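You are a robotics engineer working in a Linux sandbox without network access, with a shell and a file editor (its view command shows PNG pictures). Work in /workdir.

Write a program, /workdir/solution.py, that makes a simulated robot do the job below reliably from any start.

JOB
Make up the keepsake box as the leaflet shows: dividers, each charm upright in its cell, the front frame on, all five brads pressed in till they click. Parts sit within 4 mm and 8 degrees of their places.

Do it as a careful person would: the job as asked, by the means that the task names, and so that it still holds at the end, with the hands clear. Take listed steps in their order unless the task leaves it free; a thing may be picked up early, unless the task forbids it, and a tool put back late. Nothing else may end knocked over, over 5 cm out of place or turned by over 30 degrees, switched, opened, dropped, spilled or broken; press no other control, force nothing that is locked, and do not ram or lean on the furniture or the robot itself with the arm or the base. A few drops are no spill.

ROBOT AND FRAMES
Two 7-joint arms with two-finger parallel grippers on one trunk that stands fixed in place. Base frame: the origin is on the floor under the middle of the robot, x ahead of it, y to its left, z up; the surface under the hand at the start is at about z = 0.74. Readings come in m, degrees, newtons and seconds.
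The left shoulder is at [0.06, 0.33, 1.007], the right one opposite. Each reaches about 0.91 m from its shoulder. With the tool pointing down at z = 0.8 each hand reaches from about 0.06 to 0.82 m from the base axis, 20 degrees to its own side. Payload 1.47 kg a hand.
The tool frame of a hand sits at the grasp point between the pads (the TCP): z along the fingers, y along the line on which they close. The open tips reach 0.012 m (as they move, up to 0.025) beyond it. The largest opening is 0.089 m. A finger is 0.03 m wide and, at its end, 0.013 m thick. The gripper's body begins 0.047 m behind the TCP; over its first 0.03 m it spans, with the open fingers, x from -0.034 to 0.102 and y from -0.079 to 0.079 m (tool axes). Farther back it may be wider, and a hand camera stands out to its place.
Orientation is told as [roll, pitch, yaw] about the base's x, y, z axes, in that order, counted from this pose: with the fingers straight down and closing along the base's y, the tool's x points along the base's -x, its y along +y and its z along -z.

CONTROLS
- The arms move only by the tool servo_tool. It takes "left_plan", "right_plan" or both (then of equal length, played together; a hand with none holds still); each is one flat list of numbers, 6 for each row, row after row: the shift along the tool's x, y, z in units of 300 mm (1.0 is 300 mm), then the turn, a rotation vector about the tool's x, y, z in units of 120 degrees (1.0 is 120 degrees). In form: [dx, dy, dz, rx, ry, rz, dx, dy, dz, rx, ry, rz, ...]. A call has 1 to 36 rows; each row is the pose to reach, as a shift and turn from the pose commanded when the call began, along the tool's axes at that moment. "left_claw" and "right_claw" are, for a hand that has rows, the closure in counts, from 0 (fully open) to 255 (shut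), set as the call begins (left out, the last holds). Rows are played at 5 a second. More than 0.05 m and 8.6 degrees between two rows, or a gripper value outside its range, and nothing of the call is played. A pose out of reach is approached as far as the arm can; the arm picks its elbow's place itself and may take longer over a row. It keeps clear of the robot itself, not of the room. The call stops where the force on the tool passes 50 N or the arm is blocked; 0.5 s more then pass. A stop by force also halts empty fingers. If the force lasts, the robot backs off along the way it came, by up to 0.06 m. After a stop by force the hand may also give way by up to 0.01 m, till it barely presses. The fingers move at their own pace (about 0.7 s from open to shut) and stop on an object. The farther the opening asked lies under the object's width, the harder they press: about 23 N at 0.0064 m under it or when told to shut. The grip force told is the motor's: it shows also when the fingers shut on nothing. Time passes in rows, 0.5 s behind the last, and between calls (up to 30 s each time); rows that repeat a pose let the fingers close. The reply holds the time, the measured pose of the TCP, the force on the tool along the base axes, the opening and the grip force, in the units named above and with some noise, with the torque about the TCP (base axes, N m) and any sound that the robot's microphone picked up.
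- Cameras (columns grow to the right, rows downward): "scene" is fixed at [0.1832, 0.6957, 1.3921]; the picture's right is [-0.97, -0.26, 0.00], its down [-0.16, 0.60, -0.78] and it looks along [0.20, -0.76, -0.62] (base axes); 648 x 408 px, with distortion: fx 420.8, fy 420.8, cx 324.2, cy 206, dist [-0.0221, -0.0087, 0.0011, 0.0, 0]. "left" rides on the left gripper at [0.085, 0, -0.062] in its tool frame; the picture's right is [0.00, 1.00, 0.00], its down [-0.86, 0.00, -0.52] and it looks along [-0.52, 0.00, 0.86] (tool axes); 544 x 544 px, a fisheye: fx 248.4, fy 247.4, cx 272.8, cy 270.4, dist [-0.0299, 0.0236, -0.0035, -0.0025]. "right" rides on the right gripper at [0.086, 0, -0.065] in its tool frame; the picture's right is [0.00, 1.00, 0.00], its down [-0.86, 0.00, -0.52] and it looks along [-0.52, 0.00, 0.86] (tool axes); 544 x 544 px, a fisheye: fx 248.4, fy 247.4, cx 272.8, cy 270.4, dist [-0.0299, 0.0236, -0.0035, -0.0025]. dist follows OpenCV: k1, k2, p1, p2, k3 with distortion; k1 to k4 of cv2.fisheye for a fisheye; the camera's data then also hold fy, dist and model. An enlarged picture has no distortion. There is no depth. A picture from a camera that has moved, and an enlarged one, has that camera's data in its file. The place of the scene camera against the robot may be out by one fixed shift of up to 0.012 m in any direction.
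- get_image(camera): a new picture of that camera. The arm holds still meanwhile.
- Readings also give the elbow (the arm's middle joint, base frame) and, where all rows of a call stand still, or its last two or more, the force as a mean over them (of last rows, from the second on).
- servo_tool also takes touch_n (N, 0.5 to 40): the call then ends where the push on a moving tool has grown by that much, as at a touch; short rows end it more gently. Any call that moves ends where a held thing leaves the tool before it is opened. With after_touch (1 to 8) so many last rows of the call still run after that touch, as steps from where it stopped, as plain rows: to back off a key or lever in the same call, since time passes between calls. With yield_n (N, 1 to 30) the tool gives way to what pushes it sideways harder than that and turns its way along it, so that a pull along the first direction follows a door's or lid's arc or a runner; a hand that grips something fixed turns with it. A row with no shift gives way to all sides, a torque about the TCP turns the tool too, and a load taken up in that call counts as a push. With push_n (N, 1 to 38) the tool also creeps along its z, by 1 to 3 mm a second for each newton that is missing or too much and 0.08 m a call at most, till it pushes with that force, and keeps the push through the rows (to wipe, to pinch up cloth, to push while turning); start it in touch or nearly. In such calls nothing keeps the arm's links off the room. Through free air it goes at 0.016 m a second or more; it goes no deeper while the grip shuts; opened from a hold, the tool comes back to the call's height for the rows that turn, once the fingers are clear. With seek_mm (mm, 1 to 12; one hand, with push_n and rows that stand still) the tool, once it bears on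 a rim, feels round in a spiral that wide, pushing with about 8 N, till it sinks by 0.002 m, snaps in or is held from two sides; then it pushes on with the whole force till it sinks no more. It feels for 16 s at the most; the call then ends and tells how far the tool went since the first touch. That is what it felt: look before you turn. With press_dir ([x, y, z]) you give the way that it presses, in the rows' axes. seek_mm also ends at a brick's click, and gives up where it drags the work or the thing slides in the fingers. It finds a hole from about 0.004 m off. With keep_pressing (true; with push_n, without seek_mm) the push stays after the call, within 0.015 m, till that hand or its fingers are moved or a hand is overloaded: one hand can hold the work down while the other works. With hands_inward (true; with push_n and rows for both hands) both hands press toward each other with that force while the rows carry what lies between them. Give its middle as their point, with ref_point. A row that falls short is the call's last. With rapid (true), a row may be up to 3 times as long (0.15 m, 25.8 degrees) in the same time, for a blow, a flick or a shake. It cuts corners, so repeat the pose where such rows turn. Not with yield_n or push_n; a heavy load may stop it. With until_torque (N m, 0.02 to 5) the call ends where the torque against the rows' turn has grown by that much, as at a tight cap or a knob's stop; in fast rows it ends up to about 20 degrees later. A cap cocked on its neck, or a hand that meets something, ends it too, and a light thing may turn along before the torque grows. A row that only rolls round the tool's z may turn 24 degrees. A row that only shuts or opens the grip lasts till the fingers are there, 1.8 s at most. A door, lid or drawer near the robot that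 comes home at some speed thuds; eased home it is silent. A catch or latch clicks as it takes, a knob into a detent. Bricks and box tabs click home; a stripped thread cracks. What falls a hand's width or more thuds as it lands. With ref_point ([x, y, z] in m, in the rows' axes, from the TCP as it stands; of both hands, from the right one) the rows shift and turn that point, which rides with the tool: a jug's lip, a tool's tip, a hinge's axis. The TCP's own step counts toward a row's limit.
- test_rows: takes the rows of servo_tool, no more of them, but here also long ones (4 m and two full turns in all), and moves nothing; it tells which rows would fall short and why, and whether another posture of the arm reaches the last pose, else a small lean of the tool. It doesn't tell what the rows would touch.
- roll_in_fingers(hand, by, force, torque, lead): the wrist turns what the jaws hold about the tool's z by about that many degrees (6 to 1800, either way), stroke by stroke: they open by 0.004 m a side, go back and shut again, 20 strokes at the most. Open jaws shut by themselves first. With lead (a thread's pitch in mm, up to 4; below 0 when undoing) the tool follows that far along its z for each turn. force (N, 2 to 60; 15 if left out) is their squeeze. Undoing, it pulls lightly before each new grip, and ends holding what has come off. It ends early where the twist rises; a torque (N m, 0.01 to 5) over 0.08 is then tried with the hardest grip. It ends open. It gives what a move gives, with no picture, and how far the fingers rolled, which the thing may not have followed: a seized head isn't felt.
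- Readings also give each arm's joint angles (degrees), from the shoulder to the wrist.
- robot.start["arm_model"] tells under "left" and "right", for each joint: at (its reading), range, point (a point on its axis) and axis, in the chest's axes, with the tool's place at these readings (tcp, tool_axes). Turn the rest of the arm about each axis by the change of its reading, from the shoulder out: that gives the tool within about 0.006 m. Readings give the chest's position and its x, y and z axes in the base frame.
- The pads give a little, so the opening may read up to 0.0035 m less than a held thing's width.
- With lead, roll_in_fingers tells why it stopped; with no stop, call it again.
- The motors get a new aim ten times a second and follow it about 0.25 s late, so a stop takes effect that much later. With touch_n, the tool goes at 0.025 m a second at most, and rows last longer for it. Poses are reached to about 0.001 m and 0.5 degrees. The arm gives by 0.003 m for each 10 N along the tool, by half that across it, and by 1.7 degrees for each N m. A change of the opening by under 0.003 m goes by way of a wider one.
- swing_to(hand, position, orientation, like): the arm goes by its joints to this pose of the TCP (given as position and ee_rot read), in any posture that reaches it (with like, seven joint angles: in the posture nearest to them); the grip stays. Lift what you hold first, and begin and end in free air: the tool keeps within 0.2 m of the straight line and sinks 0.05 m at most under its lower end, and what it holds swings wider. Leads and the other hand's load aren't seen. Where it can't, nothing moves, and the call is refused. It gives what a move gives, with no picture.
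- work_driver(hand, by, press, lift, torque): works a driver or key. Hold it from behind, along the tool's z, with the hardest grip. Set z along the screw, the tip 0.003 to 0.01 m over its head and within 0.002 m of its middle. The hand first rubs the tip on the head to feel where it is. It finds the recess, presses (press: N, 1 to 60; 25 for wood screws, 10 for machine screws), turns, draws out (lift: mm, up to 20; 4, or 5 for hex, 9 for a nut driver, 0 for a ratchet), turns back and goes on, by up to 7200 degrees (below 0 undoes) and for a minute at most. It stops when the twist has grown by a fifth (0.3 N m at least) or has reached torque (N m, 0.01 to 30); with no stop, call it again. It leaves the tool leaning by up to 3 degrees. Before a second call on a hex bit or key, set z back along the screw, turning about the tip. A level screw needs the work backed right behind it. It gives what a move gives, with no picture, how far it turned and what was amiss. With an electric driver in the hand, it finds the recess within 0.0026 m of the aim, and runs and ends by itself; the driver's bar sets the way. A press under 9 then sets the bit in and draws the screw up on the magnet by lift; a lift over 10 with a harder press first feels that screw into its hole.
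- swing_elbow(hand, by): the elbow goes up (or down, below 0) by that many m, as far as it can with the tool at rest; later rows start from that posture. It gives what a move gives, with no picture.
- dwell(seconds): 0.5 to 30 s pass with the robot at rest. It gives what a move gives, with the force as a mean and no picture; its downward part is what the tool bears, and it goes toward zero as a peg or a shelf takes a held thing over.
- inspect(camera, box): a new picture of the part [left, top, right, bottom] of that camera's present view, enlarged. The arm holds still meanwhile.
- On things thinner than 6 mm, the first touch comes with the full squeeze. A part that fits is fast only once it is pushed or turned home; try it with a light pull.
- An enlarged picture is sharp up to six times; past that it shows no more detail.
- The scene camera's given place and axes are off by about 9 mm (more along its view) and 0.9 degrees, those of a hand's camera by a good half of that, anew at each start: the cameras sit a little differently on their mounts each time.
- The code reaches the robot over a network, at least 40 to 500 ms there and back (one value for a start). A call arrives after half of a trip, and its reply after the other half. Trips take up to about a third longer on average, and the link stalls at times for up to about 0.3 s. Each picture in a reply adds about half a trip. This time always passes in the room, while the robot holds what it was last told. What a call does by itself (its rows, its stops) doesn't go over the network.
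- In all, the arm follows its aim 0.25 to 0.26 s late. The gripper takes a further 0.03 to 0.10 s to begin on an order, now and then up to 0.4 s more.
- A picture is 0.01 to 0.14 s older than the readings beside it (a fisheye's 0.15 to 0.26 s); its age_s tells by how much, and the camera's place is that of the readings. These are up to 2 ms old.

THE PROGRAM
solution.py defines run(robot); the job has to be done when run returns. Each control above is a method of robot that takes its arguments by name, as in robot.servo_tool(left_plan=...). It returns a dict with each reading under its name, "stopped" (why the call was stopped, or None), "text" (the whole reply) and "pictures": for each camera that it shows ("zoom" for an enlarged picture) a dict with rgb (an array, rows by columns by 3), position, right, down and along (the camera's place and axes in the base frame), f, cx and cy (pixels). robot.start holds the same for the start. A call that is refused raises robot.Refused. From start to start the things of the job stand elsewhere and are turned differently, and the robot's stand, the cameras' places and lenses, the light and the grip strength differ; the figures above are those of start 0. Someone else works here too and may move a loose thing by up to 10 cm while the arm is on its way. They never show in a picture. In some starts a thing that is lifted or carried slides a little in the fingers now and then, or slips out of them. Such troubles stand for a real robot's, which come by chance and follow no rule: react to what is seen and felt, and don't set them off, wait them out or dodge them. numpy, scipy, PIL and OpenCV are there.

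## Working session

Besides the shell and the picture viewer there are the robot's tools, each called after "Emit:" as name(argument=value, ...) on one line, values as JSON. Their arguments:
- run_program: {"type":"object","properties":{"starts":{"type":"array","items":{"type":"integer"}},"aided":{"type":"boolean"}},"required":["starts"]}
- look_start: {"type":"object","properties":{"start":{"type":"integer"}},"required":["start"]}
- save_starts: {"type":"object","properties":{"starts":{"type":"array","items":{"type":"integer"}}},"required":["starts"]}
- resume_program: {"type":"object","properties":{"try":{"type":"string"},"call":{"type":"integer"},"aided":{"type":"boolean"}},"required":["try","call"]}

Start 0 reads:
time: 0.0
left_position: [0.3904, 0.0304, 1.0982]
left_ee_rot: [0.0, 0.0, 0.0]
left_ft_force: [-0.1, 0.2, -0.5]
left_wrist_torque: [0.02, -0.01, 0.01]
left_width: 0.0888
left_gripper_force: 0.1
left_joint angles: [35.2, -6.1, 6.6, 102.2, 0.7, 83.9, -138.4]
left_elbow: [0.071, 0.3148, 1.3023]
right_position: [0.4162, -0.3718, 1.0399]
right_ee_rot: [0.0, 0.0, 0.0]
right_ft_force: [0.0, 0.2, 0.9]
right_wrist_torque: [0.03, 0.01, 0.01]
right_width: 0.0889
right_gripper_force: 0.1
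right_joint angles: [-57.3, -32.4, 39.7, 126.9, 20.3, 79.8, 153.9]
right_elbow: [0.0198, -0.205, 1.2751]
chest position: [-0.0, 0.0, 1.0068]
chest axes: [[1.0, 0.0, 0.0], [0.0, 1.0, 0.0], [0.0, 0.0, 1.0]]
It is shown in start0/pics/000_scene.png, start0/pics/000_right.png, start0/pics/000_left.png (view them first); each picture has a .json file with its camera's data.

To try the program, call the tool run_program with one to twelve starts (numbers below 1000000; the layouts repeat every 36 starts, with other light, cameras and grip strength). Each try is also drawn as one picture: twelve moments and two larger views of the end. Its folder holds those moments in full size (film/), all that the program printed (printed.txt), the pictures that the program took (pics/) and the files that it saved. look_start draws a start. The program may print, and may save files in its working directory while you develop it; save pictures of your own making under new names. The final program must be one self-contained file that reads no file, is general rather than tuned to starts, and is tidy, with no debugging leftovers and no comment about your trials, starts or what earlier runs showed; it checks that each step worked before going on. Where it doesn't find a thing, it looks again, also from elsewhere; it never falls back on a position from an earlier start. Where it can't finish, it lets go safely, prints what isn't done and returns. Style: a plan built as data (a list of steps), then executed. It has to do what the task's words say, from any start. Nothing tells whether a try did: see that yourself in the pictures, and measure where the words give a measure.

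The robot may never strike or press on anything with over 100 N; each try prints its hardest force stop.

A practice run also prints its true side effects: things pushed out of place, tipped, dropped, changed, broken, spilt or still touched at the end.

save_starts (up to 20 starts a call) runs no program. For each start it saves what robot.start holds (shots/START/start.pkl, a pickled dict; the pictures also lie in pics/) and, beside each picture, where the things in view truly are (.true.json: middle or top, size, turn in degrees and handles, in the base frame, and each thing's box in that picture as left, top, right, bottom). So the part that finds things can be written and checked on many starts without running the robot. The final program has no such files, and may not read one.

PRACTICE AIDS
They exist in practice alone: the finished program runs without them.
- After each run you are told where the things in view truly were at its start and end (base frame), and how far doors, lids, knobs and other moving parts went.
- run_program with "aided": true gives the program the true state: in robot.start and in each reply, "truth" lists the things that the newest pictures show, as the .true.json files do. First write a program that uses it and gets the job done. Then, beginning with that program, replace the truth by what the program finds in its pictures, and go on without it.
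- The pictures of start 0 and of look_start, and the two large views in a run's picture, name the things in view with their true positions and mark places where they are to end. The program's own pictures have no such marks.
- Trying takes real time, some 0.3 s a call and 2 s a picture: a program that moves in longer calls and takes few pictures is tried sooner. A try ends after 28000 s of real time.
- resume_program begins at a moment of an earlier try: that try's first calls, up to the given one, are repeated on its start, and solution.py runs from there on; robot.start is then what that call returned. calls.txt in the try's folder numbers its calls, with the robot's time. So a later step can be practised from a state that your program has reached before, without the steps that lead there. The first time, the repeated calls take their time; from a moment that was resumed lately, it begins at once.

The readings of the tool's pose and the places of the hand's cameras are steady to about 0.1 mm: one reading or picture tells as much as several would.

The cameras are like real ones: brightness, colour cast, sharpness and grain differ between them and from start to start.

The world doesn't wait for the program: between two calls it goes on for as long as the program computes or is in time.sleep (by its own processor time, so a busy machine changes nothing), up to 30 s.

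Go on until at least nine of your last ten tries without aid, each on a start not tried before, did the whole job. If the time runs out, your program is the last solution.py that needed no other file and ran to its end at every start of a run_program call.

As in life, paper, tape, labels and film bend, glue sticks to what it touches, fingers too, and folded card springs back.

```bash
cd /workdir; ls -laR . | head -50; for f in start0/pics/*.json; do echo $f; cat $f; echo; done; nproc; free -g; python3 -V
```

```text
.:
total 16
drwxr-xr-x  4 agent agent 4096 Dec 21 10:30 .
drwxr-xr-x 22 root  root  4096 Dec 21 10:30 ..
drwxr-xr-x  2 agent agent 4096 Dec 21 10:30 pics
drwxr-xr-x  3 agent agent 4096 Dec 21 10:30 start0

./pics:
total 8
drwxr-xr-x 2 agent agent 4096 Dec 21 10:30 .
drwxr-xr-x 4 agent agent 4096 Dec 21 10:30 ..

./start0:
total 12
drwxr-xr-x 3 agent agent 4096 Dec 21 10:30 .
drwxr-xr-x 4 agent agent 4096 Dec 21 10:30 ..
drwxr-xr-x 2 agent agent 4096 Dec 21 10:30 pics

./start0/pics:
total 1128
drwxr-xr-x 2 agent agent   4096 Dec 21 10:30 .
drwxr-xr-x 3 agent agent   4096 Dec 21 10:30 ..
-rw-r--r-- 1 agent agent    273 Jan  1  1970 000_left.json
-rw-r--r-- 1 agent agent 374246 Jan  1  1970 000_left.png
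-rw-r--r-- 1 agent agent    274 Jan  1  1970 000_right.json
-rw-r--r-- 1 agent agent 375019 Jan  1  1970 000_right.png
-rw-r--r-- 1 agent agent    275 Jan  1  1970 000_scene.json
-rw-r--r-- 1 agent agent 380870 Jan  1  1970 000_scene.png
start0/pics/000_left.json
{"position": [0.3063, 0.031, 1.1606], "right": [0.001, 1.0, -0.0001], "down": [0.8552, -0.0008, 0.5183], "along": [0.5183, -0.0005, -0.8552], "f": 248.4, "cx": 272.8, "cy": 270.4, "fy": 247.4, "dist": [-0.0299, 0.0236, -0.0035, -0.0025], "model": "fisheye", "age_s": 0.216}
start0/pics/000_right.json
{"position": [0.3305, -0.3718, 1.1052], "right": [0.0008, 1.0, 0.0008], "down": [0.8553, -0.0012, 0.5181], "along": [0.5181, 0.0002, -0.8553], "f": 248.4, "cx": 272.8, "cy": 270.4, "fy": 247.4, "dist": [-0.0299, 0.0236, -0.0035, -0.0025], "model": "fisheye", "age_s": 0.217}
start0/pics/000_scene.json
{"position": [0.1832, 0.6957, 1.3921], "right": [-0.9656, -0.2602, 0.0], "down": [-0.1617, 0.6003, -0.7833], "along": [0.2038, -0.7563, -0.6217], "f": 420.8, "cx": 324.2, "cy": 206.0, "fy": 420.8, "dist": [-0.0221, -0.0087, 0.0011, 0.0, 0], "model": "radial", "age_s": 0.105}
2
               total        used        free      shared  buff/cache   available
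Mem:               3           0           3           0           0           3
Swap:              0           0           0
Python 3.13.15
```

View /workdir/start0/pics/000_scene.png

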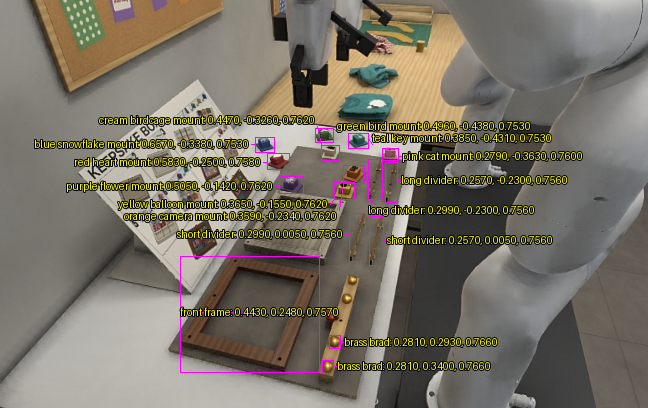

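View /workdir/start0/pics/000_right.png

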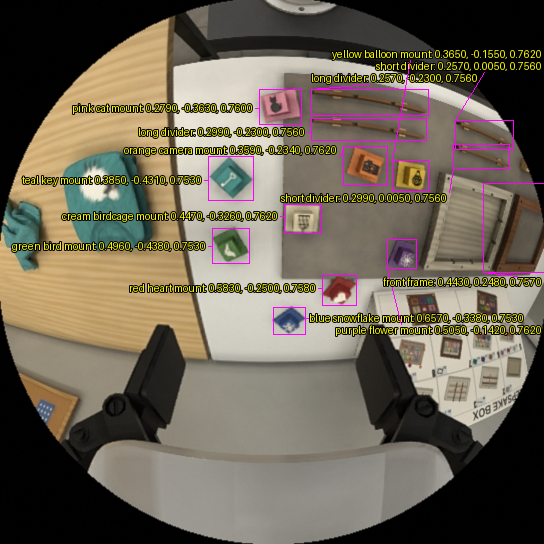

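View /workdir/start0/pics/000_left.png

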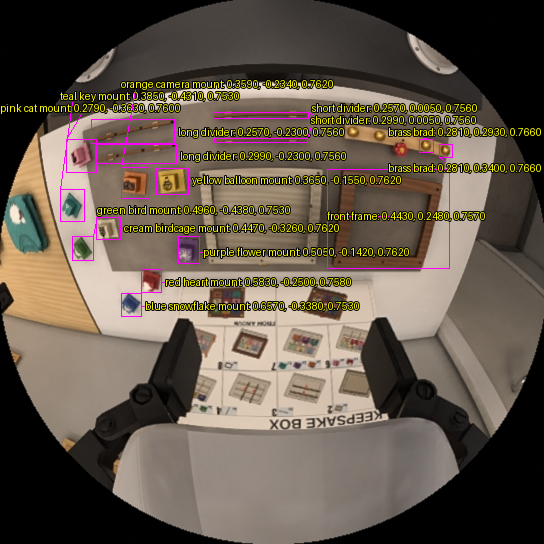

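Emit:
save_starts(starts=[0,1,2,3,4,5,6,7,8,9,10,11,12,13,14,15,16,17,18,19])

```text
shots/0: start.pkl, pics/000_scene.true.json, pics/000_right.true.json, pics/000_left.true.json
shots/1: start.pkl, pics/000_scene.true.json, pics/000_right.true.json, pics/000_left.true.json
shots/2: start.pkl, pics/000_scene.true.json, pics/000_right.true.json, pics/000_left.true.json
shots/3: start.pkl, pics/000_scene.true.json, pics/000_right.true.json, pics/000_left.true.json
shots/4: start.pkl, pics/000_scene.true.json, pics/000_right.true.json, pics/000_left.true.json
shots/5: start.pkl, pics/000_scene.true.json, pics/000_right.true.json, pics/000_left.true.json
shots/6: start.pkl, pics/000_scene.true.json, pics/000_right.true.json, pics/000_left.true.json
shots/7: start.pkl, pics/000_scene.true.json, pics/000_right.true.json, pics/000_left.true.json
shots/8: start.pkl, pics/000_scene.true.json, pics/000_right.true.json, pics/000_left.true.json
shots/9: start.pkl, pics/000_scene.true.json, pics/000_right.true.json, pics/000_left.true.json
shots/10: start.pkl, pics/000_scene.true.json, pics/000_right.true.json, pics/000_left.true.json
shots/11: start.pkl, pics/000_scene.true.json, pics/000_right.true.json, pics/000_left.true.json
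shots/12: start.pkl, pics/000_scene.true.json, pics/000_right.true.json, pics/000_left.true.json
shots/13: start.pkl, pics/000_scene.true.json, pics/000_right.true.json, pics/000_left.true.json
shots/14: start.pkl, pics/000_scene.true.json, pics/000_right.true.json, pics/000_left.true.json
shots/15: start.pkl, pics/000_scene.true.json, pics/000_right.true.json, pics/000_left.true.json
shots/16: start.pkl, pics/000_scene.true.json, pics/000_right.true.json, pics/000_left.true.json
shots/17: start.pkl, pics/000_scene.true.json, pics/000_right.true.json, pics/000_left.true.json
shots/18: start.pkl, pics/000_scene.true.json, pics/000_right.true.json, pics/000_left.true.json
shots/19: start.pkl, pics/000_scene.true.json, pics/000_right.true.json, pics/000_left.true.json
```

Emit:
look_start(start=1)

```text
time: 0.0
left_position: [0.3884, 0.0499, 1.0979]
left_ee_rot: [0.0, 0.0, 0.0]
left_ft_force: [-0.5, -0.3, 0.1]
left_wrist_torque: [-0.01, 0.0, 0.0]
left_width: 0.0888
left_gripper_force: 0.0
left_joint angles: [32.6, -8.9, 7.1, 105.1, 1.1, 83.8, -140.5]
left_elbow: [0.0617, 0.3214, 1.3037]
right_position: [0.3818, -0.3597, 1.0793]
right_ee_rot: [0.0, 0.0, 0.0]
right_ft_force: [-0.3, -0.2, -0.2]
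right_wrist_torque: [0.0, -0.01, -0.03]
right_width: 0.0887
right_gripper_force: 0.1
right_joint angles: [-57.0, -40.0, 35.3, 125.3, 21.8, 89.2, 151.2]
right_elbow: [-0.0006, -0.1834, 1.2552]
chest position: [0.0002, -0.0001, 1.0073]
chest axes: [[1.0, 0.0, 0.0], [0.0, 1.0, 0.0], [0.0, 0.0, 1.0]]
pictures: runs/002_start1/pics/000_scene.png, runs/002_start1/pics/000_right.png, runs/002_start1/pics/000_left.png
```

```bash
cd /workdir; ls shots/0 shots/0/pics; python3 -c "
import json
for c in ['scene','left','right']:
    d=json.load(open(f'shots/0/pics/000_{c}.true.json'))
    print(c)
    if isinstance(d,list):
        for t in d: print(t)
    else:
        for k,v in d.items():
            if isinstance(v,list):
                print(k)
                for t in v: print('  ',t)
            else: print(k,v)
"; python3 -c "
import pickle
d=pickle.load(open('/workdir/shots/0/start.pkl','rb'))
for k,v in d.items():
    if k!='pictures': print(k,':',v)
print(d['pictures']['left'].keys())
"; pip list 2>/dev/null
```

```text
shots/0:
pics
start.pkl

shots/0/pics:
000_left.json
000_left.png
000_left.true.json
000_right.json
000_right.png
000_right.true.json
000_scene.json
000_scene.png
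000_scene.true.json
scene
time_s 0.0
things
   {'name': 'long divider', 'centre': [0.299, -0.23, 0.756], 'size': [0.173, 0.005, 0.014], 'yaw': -90.0, 'tilt': 0, 'foot_top_z': [0.749, 0.763], 'box': [368, 159, 382, 199]}
   {'name': 'long divider', 'centre': [0.257, -0.23, 0.756], 'size': [0.173, 0.005, 0.014], 'yaw': -90.0, 'tilt': 0, 'foot_top_z': [0.749, 0.763], 'box': [385, 162, 397, 202]}
   {'name': 'short divider', 'centre': [0.299, 0.005, 0.756], 'size': [0.149, 0.005, 0.014], 'yaw': -90.0, 'tilt': 180, 'foot_top_z': [0.749, 0.763], 'box': [349, 213, 365, 261]}
   {'name': 'short divider', 'centre': [0.257, 0.005, 0.756], 'size': [0.149, 0.005, 0.014], 'yaw': -90.0, 'tilt': 180, 'foot_top_z': [0.749, 0.763], 'box': [369, 216, 383, 265]}
   {'name': 'blue snowflake mount', 'centre': [0.657, -0.338, 0.753], 'size': [0.05, 0.042, 0.026], 'yaw': -46.0, 'tilt': 0, 'foot_top_z': [0.74, 0.766], 'box': [255, 137, 274, 152]}
   {'name': 'yellow balloon mount', 'centre': [0.365, -0.155, 0.762], 'size': [0.05, 0.042, 0.026], 'yaw': -90.0, 'tilt': 0, 'foot_top_z': [0.749, 0.775], 'box': [334, 182, 354, 199]}
   {'name': 'green bird mount', 'centre': [0.496, -0.438, 0.753], 'size': [0.05, 0.042, 0.026], 'yaw': 26.0, 'tilt': 0, 'foot_top_z': [0.74, 0.766], 'box': [315, 128, 333, 142]}
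   {'name': 'pink cat mount', 'centre': [0.279, -0.363, 0.76], 'size': [0.05, 0.042, 0.026], 'yaw': 101.0, 'tilt': 17, 'foot_top_z': [0.74, 0.78], 'box': [382, 148, 398, 160]}
   {'name': 'red heart mount', 'centre': [0.583, -0.25, 0.758], 'size': [0.05, 0.042, 0.026], 'yaw': 154.0, 'tilt': 10, 'foot_top_z': [0.74, 0.776], 'box': [267, 153, 289, 169]}
   {'name': 'cream birdcage mount', 'centre': [0.447, -0.326, 0.762], 'size': [0.05, 0.042, 0.026], 'yaw': -92.0, 'tilt': 0, 'foot_top_z': [0.749, 0.775], 'box': [321, 145, 339, 160]}
   {'name': 'teal key mount', 'centre': [0.385, -0.431, 0.753], 'size': [0.05, 0.042, 0.026], 'yaw': 43.0, 'tilt': 0, 'foot_top_z': [0.74, 0.766], 'box': [348, 133, 368, 148]}
   {'name': 'purple flower mount', 'centre': [0.505, -0.142, 0.762], 'size': [0.05, 0.042, 0.026], 'yaw': 170.0, 'tilt': 0, 'foot_top_z': [0.749, 0.775], 'box': [279, 176, 303, 193]}
   {'name': 'orange camera mount', 'centre': [0.359, -0.234, 0.762], 'size': [0.05, 0.042, 0.026], 'yaw': 76.0, 'tilt': 0, 'foot_top_z': [0.749, 0.775], 'box': [343, 165, 364, 183]}
   {'name': 'front frame', 'centre': [0.443, 0.248, 0.757], 'size': [0.211, 0.187, 0.016], 'yaw': -90.0, 'tilt': 0, 'foot_top_z': [0.749, 0.765], 'box': [180, 256, 319, 372]}
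   {'name': 'brass brad', 'centre': [0.281, 0.34, 0.766], 'size': [0.018, 0.018, 0.03], 'yaw': -90.0, 'tilt': 0, 'foot_top_z': [0.751, 0.781], 'box': [322, 360, 333, 373]}
   {'name': 'brass brad', 'centre': [0.281, 0.293, 0.766], 'size': [0.018, 0.018, 0.03], 'yaw': -90.0, 'tilt': 0, 'foot_top_z': [0.751, 0.781], 'box': [329, 335, 340, 348]}
left
time_s 0.0
things
   {'name': 'long divider', 'centre': [0.299, -0.23, 0.756], 'size': [0.173, 0.005, 0.014], 'yaw': -90.0, 'tilt': 0, 'foot_top_z': [0.749, 0.763], 'box': [95, 144, 176, 163]}
   {'name': 'long divider', 'centre': [0.257, -0.23, 0.756], 'size': [0.173, 0.005, 0.014], 'yaw': -90.0, 'tilt': 0, 'foot_top_z': [0.749, 0.763], 'box': [91, 119, 174, 143]}
   {'name': 'short divider', 'centre': [0.299, 0.005, 0.756], 'size': [0.149, 0.005, 0.014], 'yaw': -90.0, 'tilt': 180, 'foot_top_z': [0.749, 0.763], 'box': [214, 138, 307, 142]}
   {'name': 'short divider', 'centre': [0.257, 0.005, 0.756], 'size': [0.149, 0.005, 0.014], 'yaw': -90.0, 'tilt': 180, 'foot_top_z': [0.749, 0.763], 'box': [213, 112, 308, 118]}
   {'name': 'blue snowflake mount', 'centre': [0.657, -0.338, 0.753], 'size': [0.05, 0.042, 0.026], 'yaw': -46.0, 'tilt': 0, 'foot_top_z': [0.74, 0.766], 'box': [121, 293, 141, 316]}
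   {'name': 'yellow balloon mount', 'centre': [0.365, -0.155, 0.762], 'size': [0.05, 0.042, 0.026], 'yaw': -90.0, 'tilt': 0, 'foot_top_z': [0.749, 0.775], 'box': [156, 168, 188, 194]}
   {'name': 'green bird mount', 'centre': [0.496, -0.438, 0.753], 'size': [0.05, 0.042, 0.026], 'yaw': 26.0, 'tilt': 0, 'foot_top_z': [0.74, 0.766], 'box': [72, 236, 93, 260]}
   {'name': 'pink cat mount', 'centre': [0.279, -0.363, 0.76], 'size': [0.05, 0.042, 0.026], 'yaw': 101.0, 'tilt': 17, 'foot_top_z': [0.74, 0.78], 'box': [66, 139, 96, 172]}
   {'name': 'red heart mount', 'centre': [0.583, -0.25, 0.758], 'size': [0.05, 0.042, 0.026], 'yaw': 154.0, 'tilt': 10, 'foot_top_z': [0.74, 0.776], 'box': [141, 269, 161, 292]}
   {'name': 'cream birdcage mount', 'centre': [0.447, -0.326, 0.762], 'size': [0.05, 0.042, 0.026], 'yaw': -92.0, 'tilt': 0, 'foot_top_z': [0.749, 0.775], 'box': [96, 217, 120, 239]}
   {'name': 'teal key mount', 'centre': [0.385, -0.431, 0.753], 'size': [0.05, 0.042, 0.026], 'yaw': 43.0, 'tilt': 0, 'foot_top_z': [0.74, 0.766], 'box': [60, 189, 84, 221]}
   {'name': 'purple flower mount', 'centre': [0.505, -0.142, 0.762], 'size': [0.05, 0.042, 0.026], 'yaw': 170.0, 'tilt': 0, 'foot_top_z': [0.749, 0.775], 'box': [178, 236, 199, 263]}
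   {'name': 'orange camera mount', 'centre': [0.359, -0.234, 0.762], 'size': [0.05, 0.042, 0.026], 'yaw': 76.0, 'tilt': 0, 'foot_top_z': [0.749, 0.775], 'box': [121, 167, 149, 198]}
   {'name': 'front frame', 'centre': [0.443, 0.248, 0.757], 'size': [0.211, 0.187, 0.016], 'yaw': -90.0, 'tilt': 0, 'foot_top_z': [0.749, 0.765], 'box': [327, 169, 449, 268]}
   {'name': 'brass brad', 'centre': [0.281, 0.34, 0.766], 'size': [0.018, 0.018, 0.03], 'yaw': -90.0, 'tilt': 0, 'foot_top_z': [0.751, 0.781], 'box': [439, 144, 452, 157]}
   {'name': 'brass brad', 'centre': [0.281, 0.293, 0.766], 'size': [0.018, 0.018, 0.03], 'yaw': -90.0, 'tilt': 0, 'foot_top_z': [0.751, 0.781], 'box': [419, 139, 433, 152]}
right
time_s 0.0
things
   {'name': 'long divider', 'centre': [0.299, -0.23, 0.756], 'size': [0.173, 0.005, 0.014], 'yaw': -90.0, 'tilt': 0, 'foot_top_z': [0.749, 0.763], 'box': [311, 118, 426, 140]}
   {'name': 'long divider', 'centre': [0.257, -0.23, 0.756], 'size': [0.173, 0.005, 0.014], 'yaw': -90.0, 'tilt': 0, 'foot_top_z': [0.749, 0.763], 'box': [311, 89, 428, 115]}
   {'name': 'short divider', 'centre': [0.299, 0.005, 0.756], 'size': [0.149, 0.005, 0.014], 'yaw': -90.0, 'tilt': 180, 'foot_top_z': [0.749, 0.763], 'box': [453, 144, 509, 168]}
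   {'name': 'short divider', 'centre': [0.257, 0.005, 0.756], 'size': [0.149, 0.005, 0.014], 'yaw': -90.0, 'tilt': 180, 'foot_top_z': [0.749, 0.763], 'box': [455, 120, 513, 149]}
   {'name': 'blue snowflake mount', 'centre': [0.657, -0.338, 0.753], 'size': [0.05, 0.042, 0.026], 'yaw': -46.0, 'tilt': 0, 'foot_top_z': [0.74, 0.766], 'box': [273, 307, 305, 334]}
   {'name': 'yellow balloon mount', 'centre': [0.365, -0.155, 0.762], 'size': [0.05, 0.042, 0.026], 'yaw': -90.0, 'tilt': 0, 'foot_top_z': [0.749, 0.775], 'box': [392, 160, 428, 191]}
   {'name': 'green bird mount', 'centre': [0.496, -0.438, 0.753], 'size': [0.05, 0.042, 0.026], 'yaw': 26.0, 'tilt': 0, 'foot_top_z': [0.74, 0.766], 'box': [212, 228, 249, 263]}
   {'name': 'pink cat mount', 'centre': [0.279, -0.363, 0.76], 'size': [0.05, 0.042, 0.026], 'yaw': 101.0, 'tilt': 17, 'foot_top_z': [0.74, 0.78], 'box': [259, 89, 301, 124]}
   {'name': 'red heart mount', 'centre': [0.583, -0.25, 0.758], 'size': [0.05, 0.042, 0.026], 'yaw': 154.0, 'tilt': 10, 'foot_top_z': [0.74, 0.776], 'box': [322, 275, 356, 305]}
   {'name': 'cream birdcage mount', 'centre': [0.447, -0.326, 0.762], 'size': [0.05, 0.042, 0.026], 'yaw': -92.0, 'tilt': 0, 'foot_top_z': [0.749, 0.775], 'box': [284, 204, 321, 233]}
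   {'name': 'teal key mount', 'centre': [0.385, -0.431, 0.753], 'size': [0.05, 0.042, 0.026], 'yaw': 43.0, 'tilt': 0, 'foot_top_z': [0.74, 0.766], 'box': [208, 156, 253, 200]}
   {'name': 'purple flower mount', 'centre': [0.505, -0.142, 0.762], 'size': [0.05, 0.042, 0.026], 'yaw': 170.0, 'tilt': 0, 'foot_top_z': [0.749, 0.775], 'box': [387, 239, 416, 268]}
   {'name': 'orange camera mount', 'centre': [0.359, -0.234, 0.762], 'size': [0.05, 0.042, 0.026], 'yaw': 76.0, 'tilt': 0, 'foot_top_z': [0.749, 0.775], 'box': [343, 146, 387, 185]}
   {'name': 'front frame', 'centre': [0.443, 0.248, 0.757], 'size': [0.211, 0.187, 0.016], 'yaw': -90.0, 'tilt': 0, 'foot_top_z': [0.749, 0.765], 'box': [483, 183, 551, 272]}
   {'name': 'brass brad', 'centre': [0.281, 0.34, 0.766], 'size': [0.018, 0.018, 0.03], 'yaw': -90.0, 'tilt': 0, 'foot_top_z': [0.751, 0.781]}
   {'name': 'brass brad', 'centre': [0.281, 0.293, 0.766], 'size': [0.018, 0.018, 0.03], 'yaw': -90.0, 'tilt': 0, 'foot_top_z': [0.751, 0.781]}
stopped : None
text : time: 0.0
left_position: [0.3904, 0.0304, 1.0982]
left_ee_rot: [0.0, 0.0, 0.0]
left_ft_force: [-0.1, 0.2, -0.5]
left_wrist_torque: [0.02, -0.01, 0.01]
left_width: 0.0888
left_gripper_force: 0.1
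left_joint angles: [35.2, -6.1, 6.6, 102.2, 0.7, 83.9, -138.4]
left_elbow: [0.071, 0.3148, 1.3023]
right_position: [0.4162, -0.3718, 1.0399]
right_ee_rot: [0.0, 0.0, 0.0]
right_ft_force: [0.0, 0.2, 0.9]
right_wrist_torque: [0.03, 0.01, 0.01]
right_width: 0.0889
right_gripper_force: 0.1
right_joint angles: [-57.3, -32.4, 39.7, 126.9, 20.3, 79.8, 153.9]
right_elbow: [0.0198, -0.205, 1.2751]
chest position: [-0.0, 0.0, 1.0068]
chest axes: [[1.0, 0.0, 0.0], [0.0, 1.0, 0.0], [0.0, 0.0, 1.0]]
time : 0.0
left_position : [0.3904, 0.0304, 1.0982]
left_ee_rot : [0.0, 0.0, 0.0]
left_ft_force : [-0.1, 0.2, -0.5]
left_wrist_torque : [0.02, -0.01, 0.01]
left_width : 0.0888
left_gripper_force : 0.1
left_joint angles : [35.2, -6.1, 6.6, 102.2, 0.7, 83.9, -138.4]
left_elbow : [0.071, 0.3148, 1.3023]
right_position : [0.4162, -0.3718, 1.0399]
right_ee_rot : [0.0, 0.0, 0.0]
right_ft_force : [0.0, 0.2, 0.9]
right_wrist_torque : [0.03, 0.01, 0.01]
right_width : 0.0889
right_gripper_force : 0.1
right_joint angles : [-57.3, -32.4, 39.7, 126.9, 20.3, 79.8, 153.9]
right_elbow : [0.0198, -0.205, 1.2751]
chest position : [-0.0, 0.0, 1.0068]
chest axes : [[1.0, 0.0, 0.0], [0.0, 1.0, 0.0], [0.0, 0.0, 1.0]]
arm_model : {'left': {'at': [35.16, -6.14, 6.55, 102.17, 0.72, 83.92, -138.41], 'range': [[-175.0, 175.0], [-116.0, 118.0], [-175.0, 175.0], [-3.0, 181.0], [-175.0, 175.0], [-95.0, 178.0], [-175.0, 175.0]], 'point': [[0.06, 0.33, 0.0], [0.06, 0.33, 0.0], [0.0344, 0.348, 0.2913], [0.0733, 0.3133, 0.2969], [0.3335, 0.081, 0.3378], [0.3335, 0.081, 0.3378], [0.3904, 0.0305, 0.2408]], 'axis': [[0.0, 0.0, -1.0], [0.5758, 0.8176, 0.0], [0.0874, -0.0616, -0.9943], [0.6648, 0.7469, 0.0122], [-0.7436, 0.6602, 0.1057], [0.6639, 0.7478, -0.0002], [-0.0001, 0.0004, 1.0]], 'slides': [False, False, False, False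, False, False, False], 'tcp': [0.3904, 0.0305, 0.091], 'tool_axes': [[-1.0, 0.0002, -0.0001], [0.0002, 1.0, -0.0004], [0.0001, -0.0004, -1.0]]}, 'right': {'at': [-57.33, -32.41, 39.66, 126.93, 20.34, 79.79, 153.89], 'range': [[-175.0, 175.0], [-116.0, 118.0], [-175.0, 175.0], [-3.0, 181.0], [-175.0, 175.0], [-95.0, 178.0], [-175.0, 175.0]], 'point': [[0.06, -0.33, 0.0], [0.06, -0.33, 0.0], [-0.0248, -0.1978, 0.2474], [0.0219, -0.2084, 0.269], [0.348, -0.3382, 0.2798], [0.348, -0.3382, 0.2798], [0.4162, -0.3717, 0.1828]], 'axis': [[0.0, 0.0, 1.0], [0.8418, 0.5398, 0.0], [-0.2893, 0.4511, 0.8443], [0.3571, 0.8692, -0.3421], [0.8838, -0.433, -0.1774], [0.44, 0.898, 0.0], [-0.0001, 0.0001, -1.0]], 'slides': [False, False, False, False, False, False, False], 'tcp': [0.4162, -0.3717, 0.033], 'tool_axes': [[-1.0, -0.0001, 0.0001], [-0.0001, 1.0, 0.0001], [-0.0001, 0.0001, -1.0]]}}
dict_keys(['position', 'right', 'down', 'along', 'f', 'cx', 'cy', 'fy', 'dist', 'model', 'age_s', 'rgb'])
```

View /workdir/runs/002_start1/pics/000_scene.png

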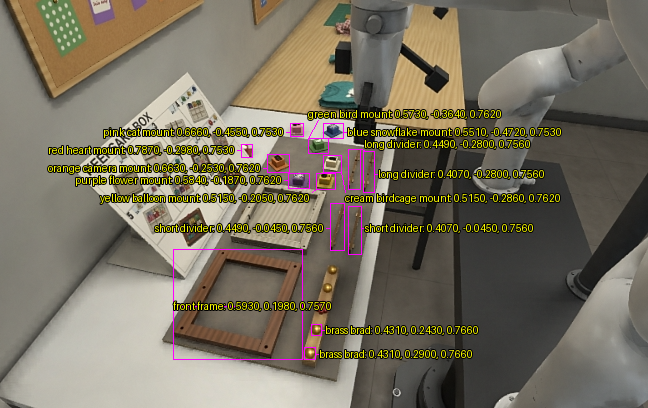

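Emit:
save_starts(starts=[20,21,22,23,24,25,26,27,28,29,30,31,32,33,34,35])

```text
shots/20: start.pkl, pics/000_scene.true.json, pics/000_right.true.json, pics/000_left.true.json
shots/21: start.pkl, pics/000_scene.true.json, pics/000_right.true.json, pics/000_left.true.json
shots/22: start.pkl, pics/000_scene.true.json, pics/000_right.true.json, pics/000_left.true.json
shots/23: start.pkl, pics/000_scene.true.json, pics/000_right.true.json, pics/000_left.true.json
shots/24: start.pkl, pics/000_scene.true.json, pics/000_right.true.json, pics/000_left.true.json
shots/25: start.pkl, pics/000_scene.true.json, pics/000_right.true.json, pics/000_left.true.json
shots/26: start.pkl, pics/000_scene.true.json, pics/000_right.true.json, pics/000_left.true.json
shots/27: start.pkl, pics/000_scene.true.json, pics/000_right.true.json, pics/000_left.true.json
shots/28: start.pkl, pics/000_scene.true.json, pics/000_right.true.json, pics/000_left.true.json
shots/29: start.pkl, pics/000_scene.true.json, pics/000_right.true.json, pics/000_left.true.json
shots/30: start.pkl, pics/000_scene.true.json, pics/000_right.true.json, pics/000_left.true.json
shots/31: start.pkl, pics/000_scene.true.json, pics/000_right.true.json, pics/000_left.true.json
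shots/32: start.pkl, pics/000_scene.true.json, pics/000_right.true.json, pics/000_left.true.json
shots/33: start.pkl, pics/000_scene.true.json, pics/000_right.true.json, pics/000_left.true.json
shots/34: start.pkl, pics/000_scene.true.json, pics/000_right.true.json, pics/000_left.true.json
shots/35: start.pkl, pics/000_scene.true.json, pics/000_right.true.json, pics/000_left.true.json
```

```bash
cd /workdir; mkdir -p dev view; cat > dev/stats.py <<'E'
import json,pickle,numpy as np
for s in range(36):
    th={}
    for c in ['scene','left','right']:
        for t in json.load(open(f'shots/{s}/pics/000_{c}.true.json'))['things']:
            th[(t['name'],tuple(t['centre']))]=t
    d=pickle.load(open(f'shots/{s}/start.pkl','rb'))
    names=sorted(set(k[0] for k in th))
    fr=[t for t in th.values() if t['name']=='front frame']
    ld=[t for t in th.values() if t['name']=='long divider']
    ms=[t for t in th.values() if 'mount' in t['name']]
    C=np.array([t['centre'] for t in ms])
    print(s,'frame',fr[0]['centre'],fr[0]['yaw'],'ld',ld[0]['centre'],ld[0]['yaw'],'n',len(ms),'x',C[:,0].min(),C[:,0].max(),'y',C[:,1].min(),C[:,1].max(),'tilts',[t['tilt'] for t in ms if t['tilt']], [n for n in names if 'mount' not in n and n not in('front frame','long divider','short divider','brass brad')], sum(t['name']=='brass brad' for t in th.values()))
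E
python3 dev/stats.py; python3 -c "
import cv2,scipy,numpy,PIL;print(cv2.__version__,scipy.__version__,numpy.__version__)
import matplotlib"
```

```text
0 frame [0.443, 0.248, 0.757] -90.0 ld [0.299, -0.23, 0.756] -90.0 n 9 x 0.279 0.657 y -0.438 -0.142 tilts [17, 10] [] 2
1 frame [0.593, 0.198, 0.757] -90.0 ld [0.449, -0.28, 0.756] -90.0 n 9 x 0.441 0.787 y -0.477 -0.187 tilts [] [] 2
2 frame [0.543, 0.148, 0.757] -90.0 ld [0.399, -0.33, 0.756] -90.0 n 9 x 0.365 0.72 y -0.526 -0.28 tilts [12] [] 2
3 frame [0.543, 0.148, 0.757] -90.0 ld [0.399, -0.33, 0.756] -90.0 n 9 x 0.37 0.703 y -0.527 -0.243 tilts [12] [] 2
4 frame [0.543, 0.198, 0.757] -90.0 ld [0.399, -0.28, 0.756] -90.0 n 9 x 0.38 0.769 y -0.476 -0.192 tilts [10] [] 2
5 frame [0.584, 0.217, 0.757] -165.0 ld [0.449, -0.28, 0.756] -90.0 n 9 x 0.437 0.819 y -0.474 -0.205 tilts [13] [] 2
6 frame [0.443, 0.248, 0.757] -90.0 ld [0.299, -0.23, 0.756] -90.0 n 9 x 0.334 0.65 y -0.412 -0.16 tilts [] [] 2
7 frame [0.443, 0.248, 0.757] -90.0 ld [0.299, -0.23, 0.756] -90.0 n 9 x 0.297 0.638 y -0.42 -0.148 tilts [18] [] 2
8 frame [0.493, 0.198, 0.757] -90.0 ld [0.349, -0.28, 0.756] -90.0 n 9 x 0.372 0.707 y -0.482 -0.207 tilts [10] [] 2
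9 frame [0.543, 0.248, 0.757] -90.0 ld [0.399, -0.23, 0.756] -90.0 n 9 x 0.377 0.719 y -0.435 -0.155 tilts [11] [] 2
10 frame [0.593, 0.248, 0.757] -90.0 ld [0.449, -0.23, 0.756] -90.0 n 9 x 0.433 0.702 y -0.399 -0.135 tilts [11] [] 2
11 frame [0.493, 0.148, 0.757] -90.0 ld [0.349, -0.33, 0.756] -90.0 n 9 x 0.393 0.694 y -0.523 -0.24 tilts [11] [] 2
12 frame [0.593, 0.198, 0.757] -90.0 ld [0.449, -0.28, 0.756] -90.0 n 9 x 0.454 0.732 y -0.473 -0.198 tilts [12, 10] [] 2
13 frame [0.643, 0.198, 0.757] -90.0 ld [0.499, -0.28, 0.756] -90.0 n 9 x 0.417 0.86 y -0.497 -0.163 tilts [19] [] 2
14 frame [0.643, 0.298, 0.757] -90.0 ld [0.499, -0.18, 0.756] -90.0 n 9 x 0.484 0.894 y -0.409 -0.113 tilts [] [] 2
15 frame [0.443, 0.248, 0.757] -90.0 ld [0.299, -0.23, 0.756] -90.0 n 9 x 0.327 0.683 y -0.453 -0.141 tilts [13] [] 2
16 frame [0.643, 0.248, 0.757] -90.0 ld [0.499, -0.23, 0.756] -90.0 n 9 x 0.485 0.832 y -0.422 -0.141 tilts [] [] 2
17 frame [0.493, 0.248, 0.757] -90.0 ld [0.349, -0.23, 0.756] -90.0 n 9 x 0.364 0.699 y -0.424 -0.163 tilts [17] [] 2
18 frame [0.593, 0.198, 0.757] -90.0 ld [0.449, -0.28, 0.756] -90.0 n 9 x 0.412 0.733 y -0.458 -0.208 tilts [10] [] 2
19 frame [0.493, 0.248, 0.757] -90.0 ld [0.349, -0.23, 0.756] -90.0 n 9 x 0.32 0.626 y -0.435 -0.148 tilts [15, 13, 13] [] 2
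20 frame [0.493, 0.198, 0.757] -90.0 ld [0.349, -0.28, 0.756] -90.0 n 9 x 0.379 0.733 y -0.504 -0.205 tilts [13] [] 2
21 frame [0.443, 0.248, 0.757] -90.0 ld [0.299, -0.23, 0.756] -90.0 n 9 x 0.242 0.653 y -0.446 -0.155 tilts [22, 22, 14] [] 2
22 frame [0.493, 0.248, 0.757] -90.0 ld [0.349, -0.23, 0.756] -90.0 n 9 x 0.346 0.689 y -0.441 -0.147 tilts [13] [] 2
23 frame [0.543, 0.248, 0.757] -90.0 ld [0.399, -0.23, 0.756] -90.0 n 9 x 0.465 0.723 y -0.451 -0.155 tilts [16] [] 2
24 frame [0.593, 0.248, 0.757] -90.0 ld [0.449, -0.23, 0.756] -90.0 n 9 x 0.479 0.766 y -0.455 -0.155 tilts [11] [] 2
25 frame [0.593, 0.248, 0.757] -90.0 ld [0.449, -0.23, 0.756] -90.0 n 9 x 0.464 0.83 y -0.421 -0.159 tilts [] [] 2
26 frame [0.543, 0.198, 0.757] -90.0 ld [0.399, -0.28, 0.756] -90.0 n 9 x 0.361 0.705 y -0.495 -0.193 tilts [17, 13] [] 2
27 frame [0.643, 0.298, 0.757] -90.0 ld [0.499, -0.18, 0.756] -90.0 n 9 x 0.524 0.846 y -0.394 -0.103 tilts [16] [] 2
28 frame [0.643, 0.298, 0.757] -90.0 ld [0.499, -0.18, 0.756] -90.0 n 9 x 0.477 0.767 y -0.384 -0.102 tilts [16, 14] [] 2
29 frame [0.493, 0.248, 0.757] -90.0 ld [0.349, -0.23, 0.756] -90.0 n 9 x 0.39 0.726 y -0.408 -0.136 tilts [12] [] 2
30 frame [0.543, 0.198, 0.757] -90.0 ld [0.399, -0.28, 0.756] -90.0 n 9 x 0.445 0.686 y -0.448 -0.205 tilts [12, 14, 10] [] 2
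31 frame [0.543, 0.198, 0.757] -90.0 ld [0.399, -0.28, 0.756] -90.0 n 9 x 0.321 0.764 y -0.475 0.088 tilts [16, 19] [] 2
32 frame [0.493, 0.248, 0.757] -90.0 ld [0.349, -0.23, 0.756] -90.0 n 9 x 0.317 0.669 y -0.417 -0.155 tilts [16, 16] [] 2
33 frame [0.587, 0.215, 0.757] -163.0 ld [0.449, -0.28, 0.756] -90.0 n 9 x 0.433 0.823 y -0.511 -0.194 tilts [] [] 2
34 frame [0.593, 0.248, 0.757] -90.0 ld [0.449, -0.23, 0.756] -90.0 n 9 x 0.49 0.772 y -0.412 -0.152 tilts [] [] 2
35 frame [0.543, 0.248, 0.757] -90.0 ld [0.399, -0.23, 0.756] -90.0 n 9 x 0.383 0.75 y -0.429 -0.155 tilts [10] [] 2
4.12.0 1.16.1 2.3.5Traceback (most recent call last):
  File "<string>", line 3, in <module>
    import matplotlib
ModuleNotFoundError: No module named 'matplotlib'
```

```bash
cd /workdir; cat > dev/sheet.py <<'E'
import pickle,numpy as np,cv2,sys
ims=[]
for s in [0,5,13,14,21,31]:
    d=pickle.load(open(f'shots/{s}/start.pkl','rb'))
    im=d['pictures']['scene']['rgb'].copy()
    cv2.putText(im,str(s),(5,25),0,1,(255,0,0),2)
    ims.append(im)
S=np.vstack([np.hstack(ims[i:i+2]) for i in range(0,6,2)])
cv2.imwrite('view/a.png',S[...,::-1])
E
python3 dev/sheet.py
```

```text
(no output)
```

View /workdir/view/a.png

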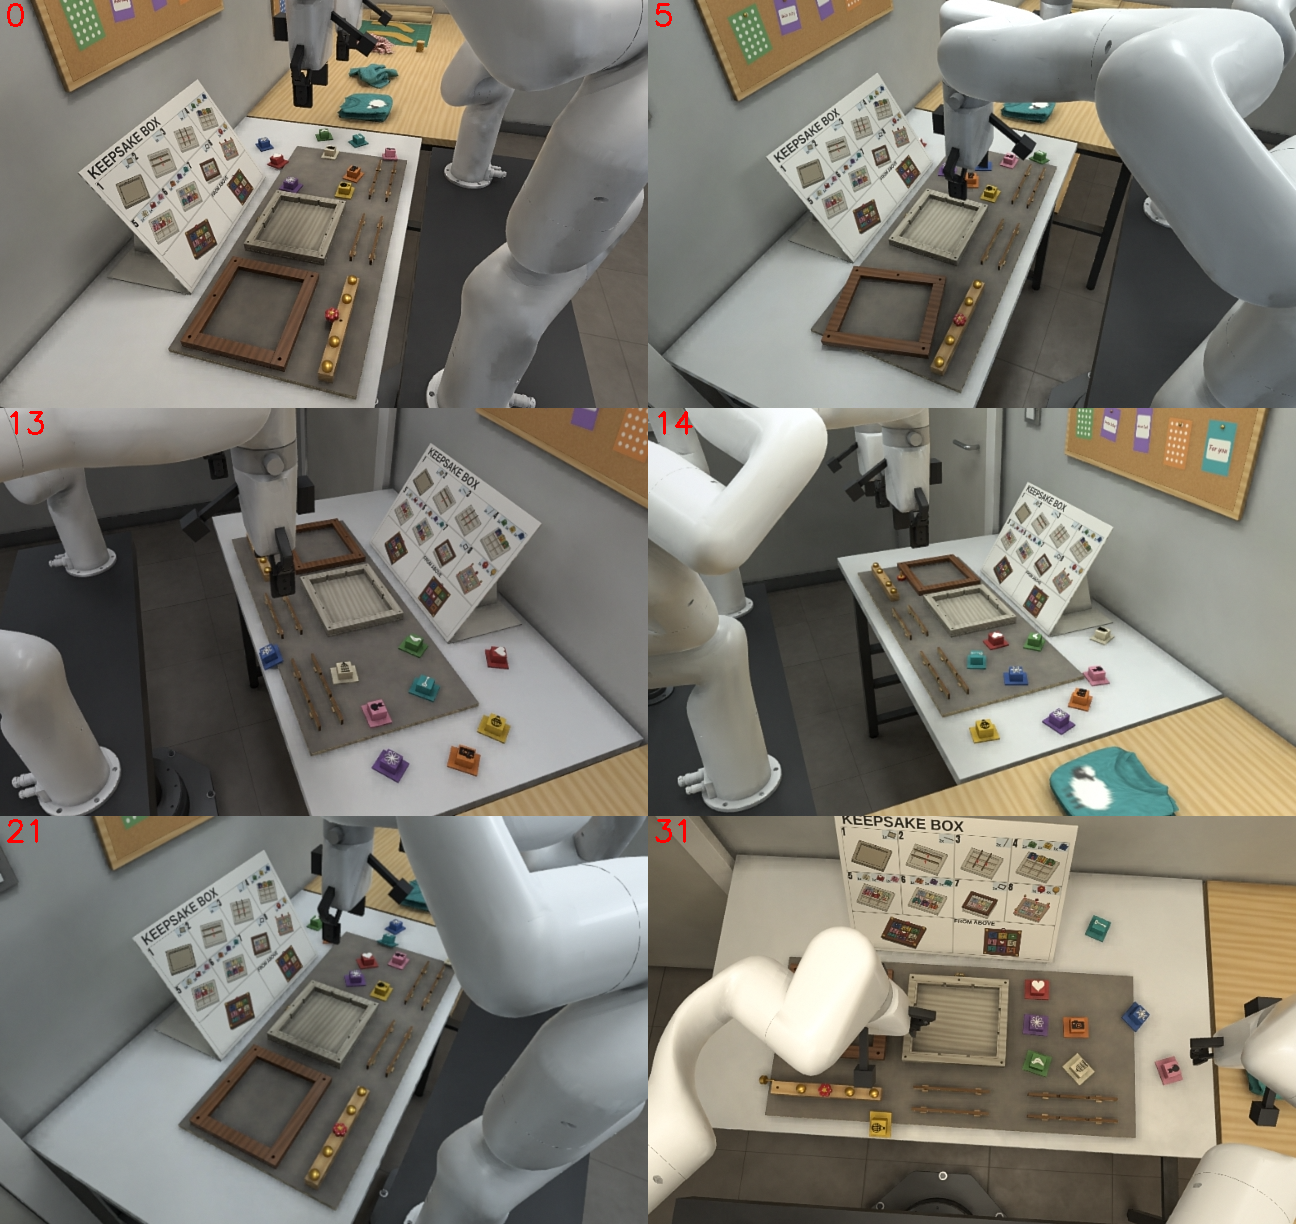

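```bash
cd /workdir; cat > dev/lib0.py <<'E'
import numpy as np, cv2, pickle, time
from scipy.spatial.transform import Rotation as Rot
R0=np.diag([-1.,1.,-1.])
def rot(yaw=0,pitch=0,roll=0):
    return Rot.from_euler('xyz',[roll,pitch,yaw],degrees=True).as_matrix()@R0
class Bot:
    def __init__(s,robot):
        s.r=robot; s.last=robot.start; s.n=0
    def pose(s,h):
        return np.array(s.last[h+'_position']), Rot.from_euler('xyz',s.last[h+'_ee_rot'],degrees=True).as_matrix()@R0
    def upd(s,rep):
        if 'left_position' in rep: s.last=rep
        return rep
    def rows(s,h,p,R,step=0.045,astep=8):
        p0,Ra=s.pose(h)
        d=Ra.T@(np.array(p)-p0); w=Rot.from_matrix(Ra.T@R).as_rotvec()
        n=int(max(1,np.ceil(np.linalg.norm(d)/step),np.ceil(np.degrees(np.linalg.norm(w))/astep)))
        return [list(d*k/n/0.3)+list(np.degrees(w)*k/n/120) for k in range(1,n+1)]
    def move(s,h,p,R=None,step=0.045,astep=8,claw=None,hold=0,**kw):
        if R is None: R=s.pose(h)[1]
        while True:
            rows=s.rows(h,p,R,step,astep)
            rows+=[rows[-1]]*hold
            a={h+'_plan':[float(v) for r in rows[:36] for v in r]}
            if claw is not None: a[h+'_claw']=int(claw)
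            rep=s.upd(s.r.servo_tool(**a,**kw))
            if len(rows)<=36 or rep['stopped']: return rep
    def claw(s,h,c,n=4):
        return s.upd(s.r.servo_tool(**{h+'_plan':[0.]*6*n,h+'_claw':int(c)}))
    def pic(s,cam,name=None,box=None):
        rep=s.r.get_image(camera=cam) if box is None else s.r.inspect(camera=cam,box=box)
        p=rep['pictures'][cam if box is None else 'zoom']
        if name:
            q=dict(p); q['truth']=rep.get('truth'); 
            if cam!='scene': q['tcp'],q['R']=s.pose(cam)
            pickle.dump(q,open(name+'.pkl','wb'))
        return p
E
cat > dev/ex1.py <<'E'
def run(robot):
    b=Bot(robot)
    print(robot.start['truth'])
    rep=b.move('left',[0.50,0.0,0.98],rot(0,-25),hold=2)
    print(rep['text']); print(rep.keys(), rep['pictures'].keys())
    b.pic('left','leaf')
    b.pic('left','leafz',[130,60,414,344])
    rep=b.move('left',[0.45,0.02,0.90],rot(0,20),hold=2)
    print(rep['text'])
    b.pic('left','box')
    p=b.pic('left','boxz',[130,60,414,344])
    print({k:v for k,v in p.items() if k!='rgb'},p['rgb'].shape)
    rep=b.move('left',[0.45,0.25,0.90],rot(0,20),hold=2)
    b.pic('left','fr')
    b.pic('left','frz',[130,60,414,344])
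    rep=b.move('left',[0.32,0.25,0.86],rot(0,0),hold=2)
    b.pic('left','br')
    b.pic('left','brz',[130,60,414,344])
    rep=b.move('left',[0.32,0.0,0.83],rot(0,0),hold=2)
    b.pic('left','sd')
    b.pic('left','sdz',[130,60,414,344])
    rep=b.move('right',[0.32,-0.23,0.83],rot(0,0),hold=2)
    b.pic('right','ld')
    print(b.r.get_image(camera='right')['text'])
E
cat dev/lib0.py dev/ex1.py > solution.py
```

```text
(no output)
```

Emit:
run_program(starts=[0], aided=true)

```text
start 0: the program ran to its end; ended at 15 s after 18 calls; force stops 0; side effects: none; picture: runs/004_start0/film.png
truly, at the start (base frame, m): long divider middle [0.299, -0.23, 0.756], turned -90.0 degrees; long divider middle [0.257, -0.23, 0.756], turned -90.0 degrees; short divider middle [0.299, 0.005, 0.756], turned -90.0 degrees; short divider middle [0.257, 0.005, 0.756], turned -90.0 degrees; blue snowflake mount middle [0.657, -0.338, 0.753], turned -46.0 degrees; yellow balloon mount middle [0.365, -0.155, 0.762], turned -90.0 degrees; green bird mount middle [0.496, -0.438, 0.753], turned 26.0 degrees; pink cat mount middle [0.279, -0.363, 0.76], turned 101.0 degrees; red heart mount middle [0.583, -0.25, 0.758], turned 154.0 degrees; cream birdcage mount middle [0.447, -0.326, 0.762], turned -92.0 degrees; teal key mount middle [0.385, -0.431, 0.753], turned 43.0 degrees; purple flower mount middle [0.505, -0.142, 0.762], turned 170.0 degrees; orange camera mount middle [0.359, -0.234, 0.762], turned 76.0 degrees; front frame middle [0.443, 0.248, 0.757], turned -90.0 degrees; brass brad middle [0.281, 0.34, 0.766], turned -90.0 degrees; brass brad middle [0.281, 0.293, 0.766], turned -90.0 degrees
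truly, at the end (base frame, m): long divider middle [0.299, -0.23, 0.756], turned -90.0 degrees; long divider middle [0.257, -0.23, 0.756], turned -90.0 degrees; short divider middle [0.299, 0.005, 0.756], turned -90.0 degrees; short divider middle [0.257, 0.005, 0.756], turned -90.0 degrees; blue snowflake mount middle [0.657, -0.338, 0.753], turned -46.0 degrees; yellow balloon mount middle [0.365, -0.155, 0.762], turned -90.0 degrees; green bird mount middle [0.496, -0.438, 0.753], turned 26.0 degrees; pink cat mount middle [0.279, -0.363, 0.76], turned 101.0 degrees; red heart mount middle [0.583, -0.25, 0.758], turned 154.0 degrees; cream birdcage mount middle [0.447, -0.326, 0.762], turned -92.0 degrees; teal key mount middle [0.385, -0.431, 0.753], turned 43.0 degrees; purple flower mount middle [0.505, -0.142, 0.762], turned 170.0 degrees; orange camera mount middle [0.359, -0.234, 0.762], turned 76.0 degrees; front frame middle [0.443, 0.248, 0.757], turned -90.0 degrees; brass brad middle [0.281, 0.34, 0.766], turned -90.0 degrees; brass brad middle [0.281, 0.293, 0.766], turned -90.0 degrees
0.293, 0.766], 'size': [0.018, 0.018, 0.03], 'yaw': -90.0, 'tilt': 0, 'foot_top_z': [0.751, 0.781]}]
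time: 1.8
left_position: [0.5006, -0.0012, 0.9793]
left_ee_rot: [0.0, -24.8, 0.3]
left_ft_force: [-0.4, 0.5, -0.6]
left_mean force: [0.54, -0.66, -0.4]
left_wrist_torque: [-0.01, 0.01, 0.01]
left_width: 0.0888
left_gripper_force: 0.0
left_joint angles: [34.0, 3.2, 7.8, 117.9, -25.1, 42.8, -121.8]
left_elbow: [0.1131, 0.2831, 1.2975]
right_position: [0.4162, -0.3718, 1.0399]
right_ee_rot: [0.0, 0.0, 0.0]
right_ft_force: [-0.4, 0.6, -0.8]
right_mean force: [0.13, 0.15, -0.16]
right_wrist_torque: [-0.01, 0.01, -0.02]
right_width: 0.0889
right_gripper_force: 0.0
right_joint angles: [-57.3, -32.4, 39.7, 126.9, 20.3, 79.8, 153.9]
right_elbow: [0.0198, -0.205, 1.2751]
left joints allow a turn about the tool's z of: [50.0, -290.0]
chest position: [-0.0, 0.0, 1.0068]
chest axes: [[1.0, 0.0, 0.0], [0.0, 1.0, 0.0], [0.0, 0.0, 1.0]]
dict_keys(['stopped', 'text', 'time', 'left_position', 'left_ee_rot', 'left_ft_force', 'left_mean force', 'left_wrist_torque', 'left_width', 'left_gripper_force', 'left_joint angles', 'left_elbow', 'right_position', 'right_ee_rot', 'right_ft_force', 'right_mean force', 'right_wrist_torque', 'right_width', 'right_gripper_force', 'right_joint angles', 'right_elbow', "left joints allow a turn about the tool's z of", 'chest position', 'chest axes', 'truth', 'pictures']) dict_keys([])
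time: 4.8
left_position: [0.4491, 0.0214, 0.9018]
left_ee_rot: [-0.2, 19.7, -0.3]
left_ft_force: [0.0, -0.2, 0.2]
left_mean force: [-0.01, 0.2, 0.07]
left_wrist_torque: [-0.01, -0.01, -0.05]
left_width: 0.0888
left_gripper_force: 0.1
left_joint angles: [25.4, 21.6, 9.5, 98.7, 7.9, 76.3, -148.5]
left_elbow: [0.1966, 0.2533, 1.2578]
right_position: [0.4162, -0.3718, 1.0399]
right_ee_rot: [0.0, 0.0, 0.0]
right_ft_force: [0.2, 1.1, 0.2]
right_mean force: [0.26, 0.13, 0.01]
right_wrist_torque: [0.03, -0.01, 0.03]
right_width: 0.0889
right_gripper_force: 0.1
right_joint angles: [-57.3, -32.4, 39.7, 126.9, 20.3, 79.8, 153.9]
right_elbow: [0.0198, -0.205, 1.2751]
left joints allow a turn about the tool's z of: [30.0, -360.0]
chest position: [-0.0, 0.0, 1.0068]
chest axes: [[1.0, 0.0, 0.0], [0.0, 1.0, 0.0], [0.0, 0.0, 1.0]]
{'position': array([0.3911, 0.0223, 0.9894]), 'right': array([ 0.004 ,  1.    , -0.0027]), 'down': array([ 0.9797, -0.0034,  0.2007]), 'along': array([ 0.2007, -0.0034, -0.9797]), 'f': 287.6, 'cx': 274.1, 'cy': 424.1, 'age_s': 0.195} (544, 544, 3)
taken
```

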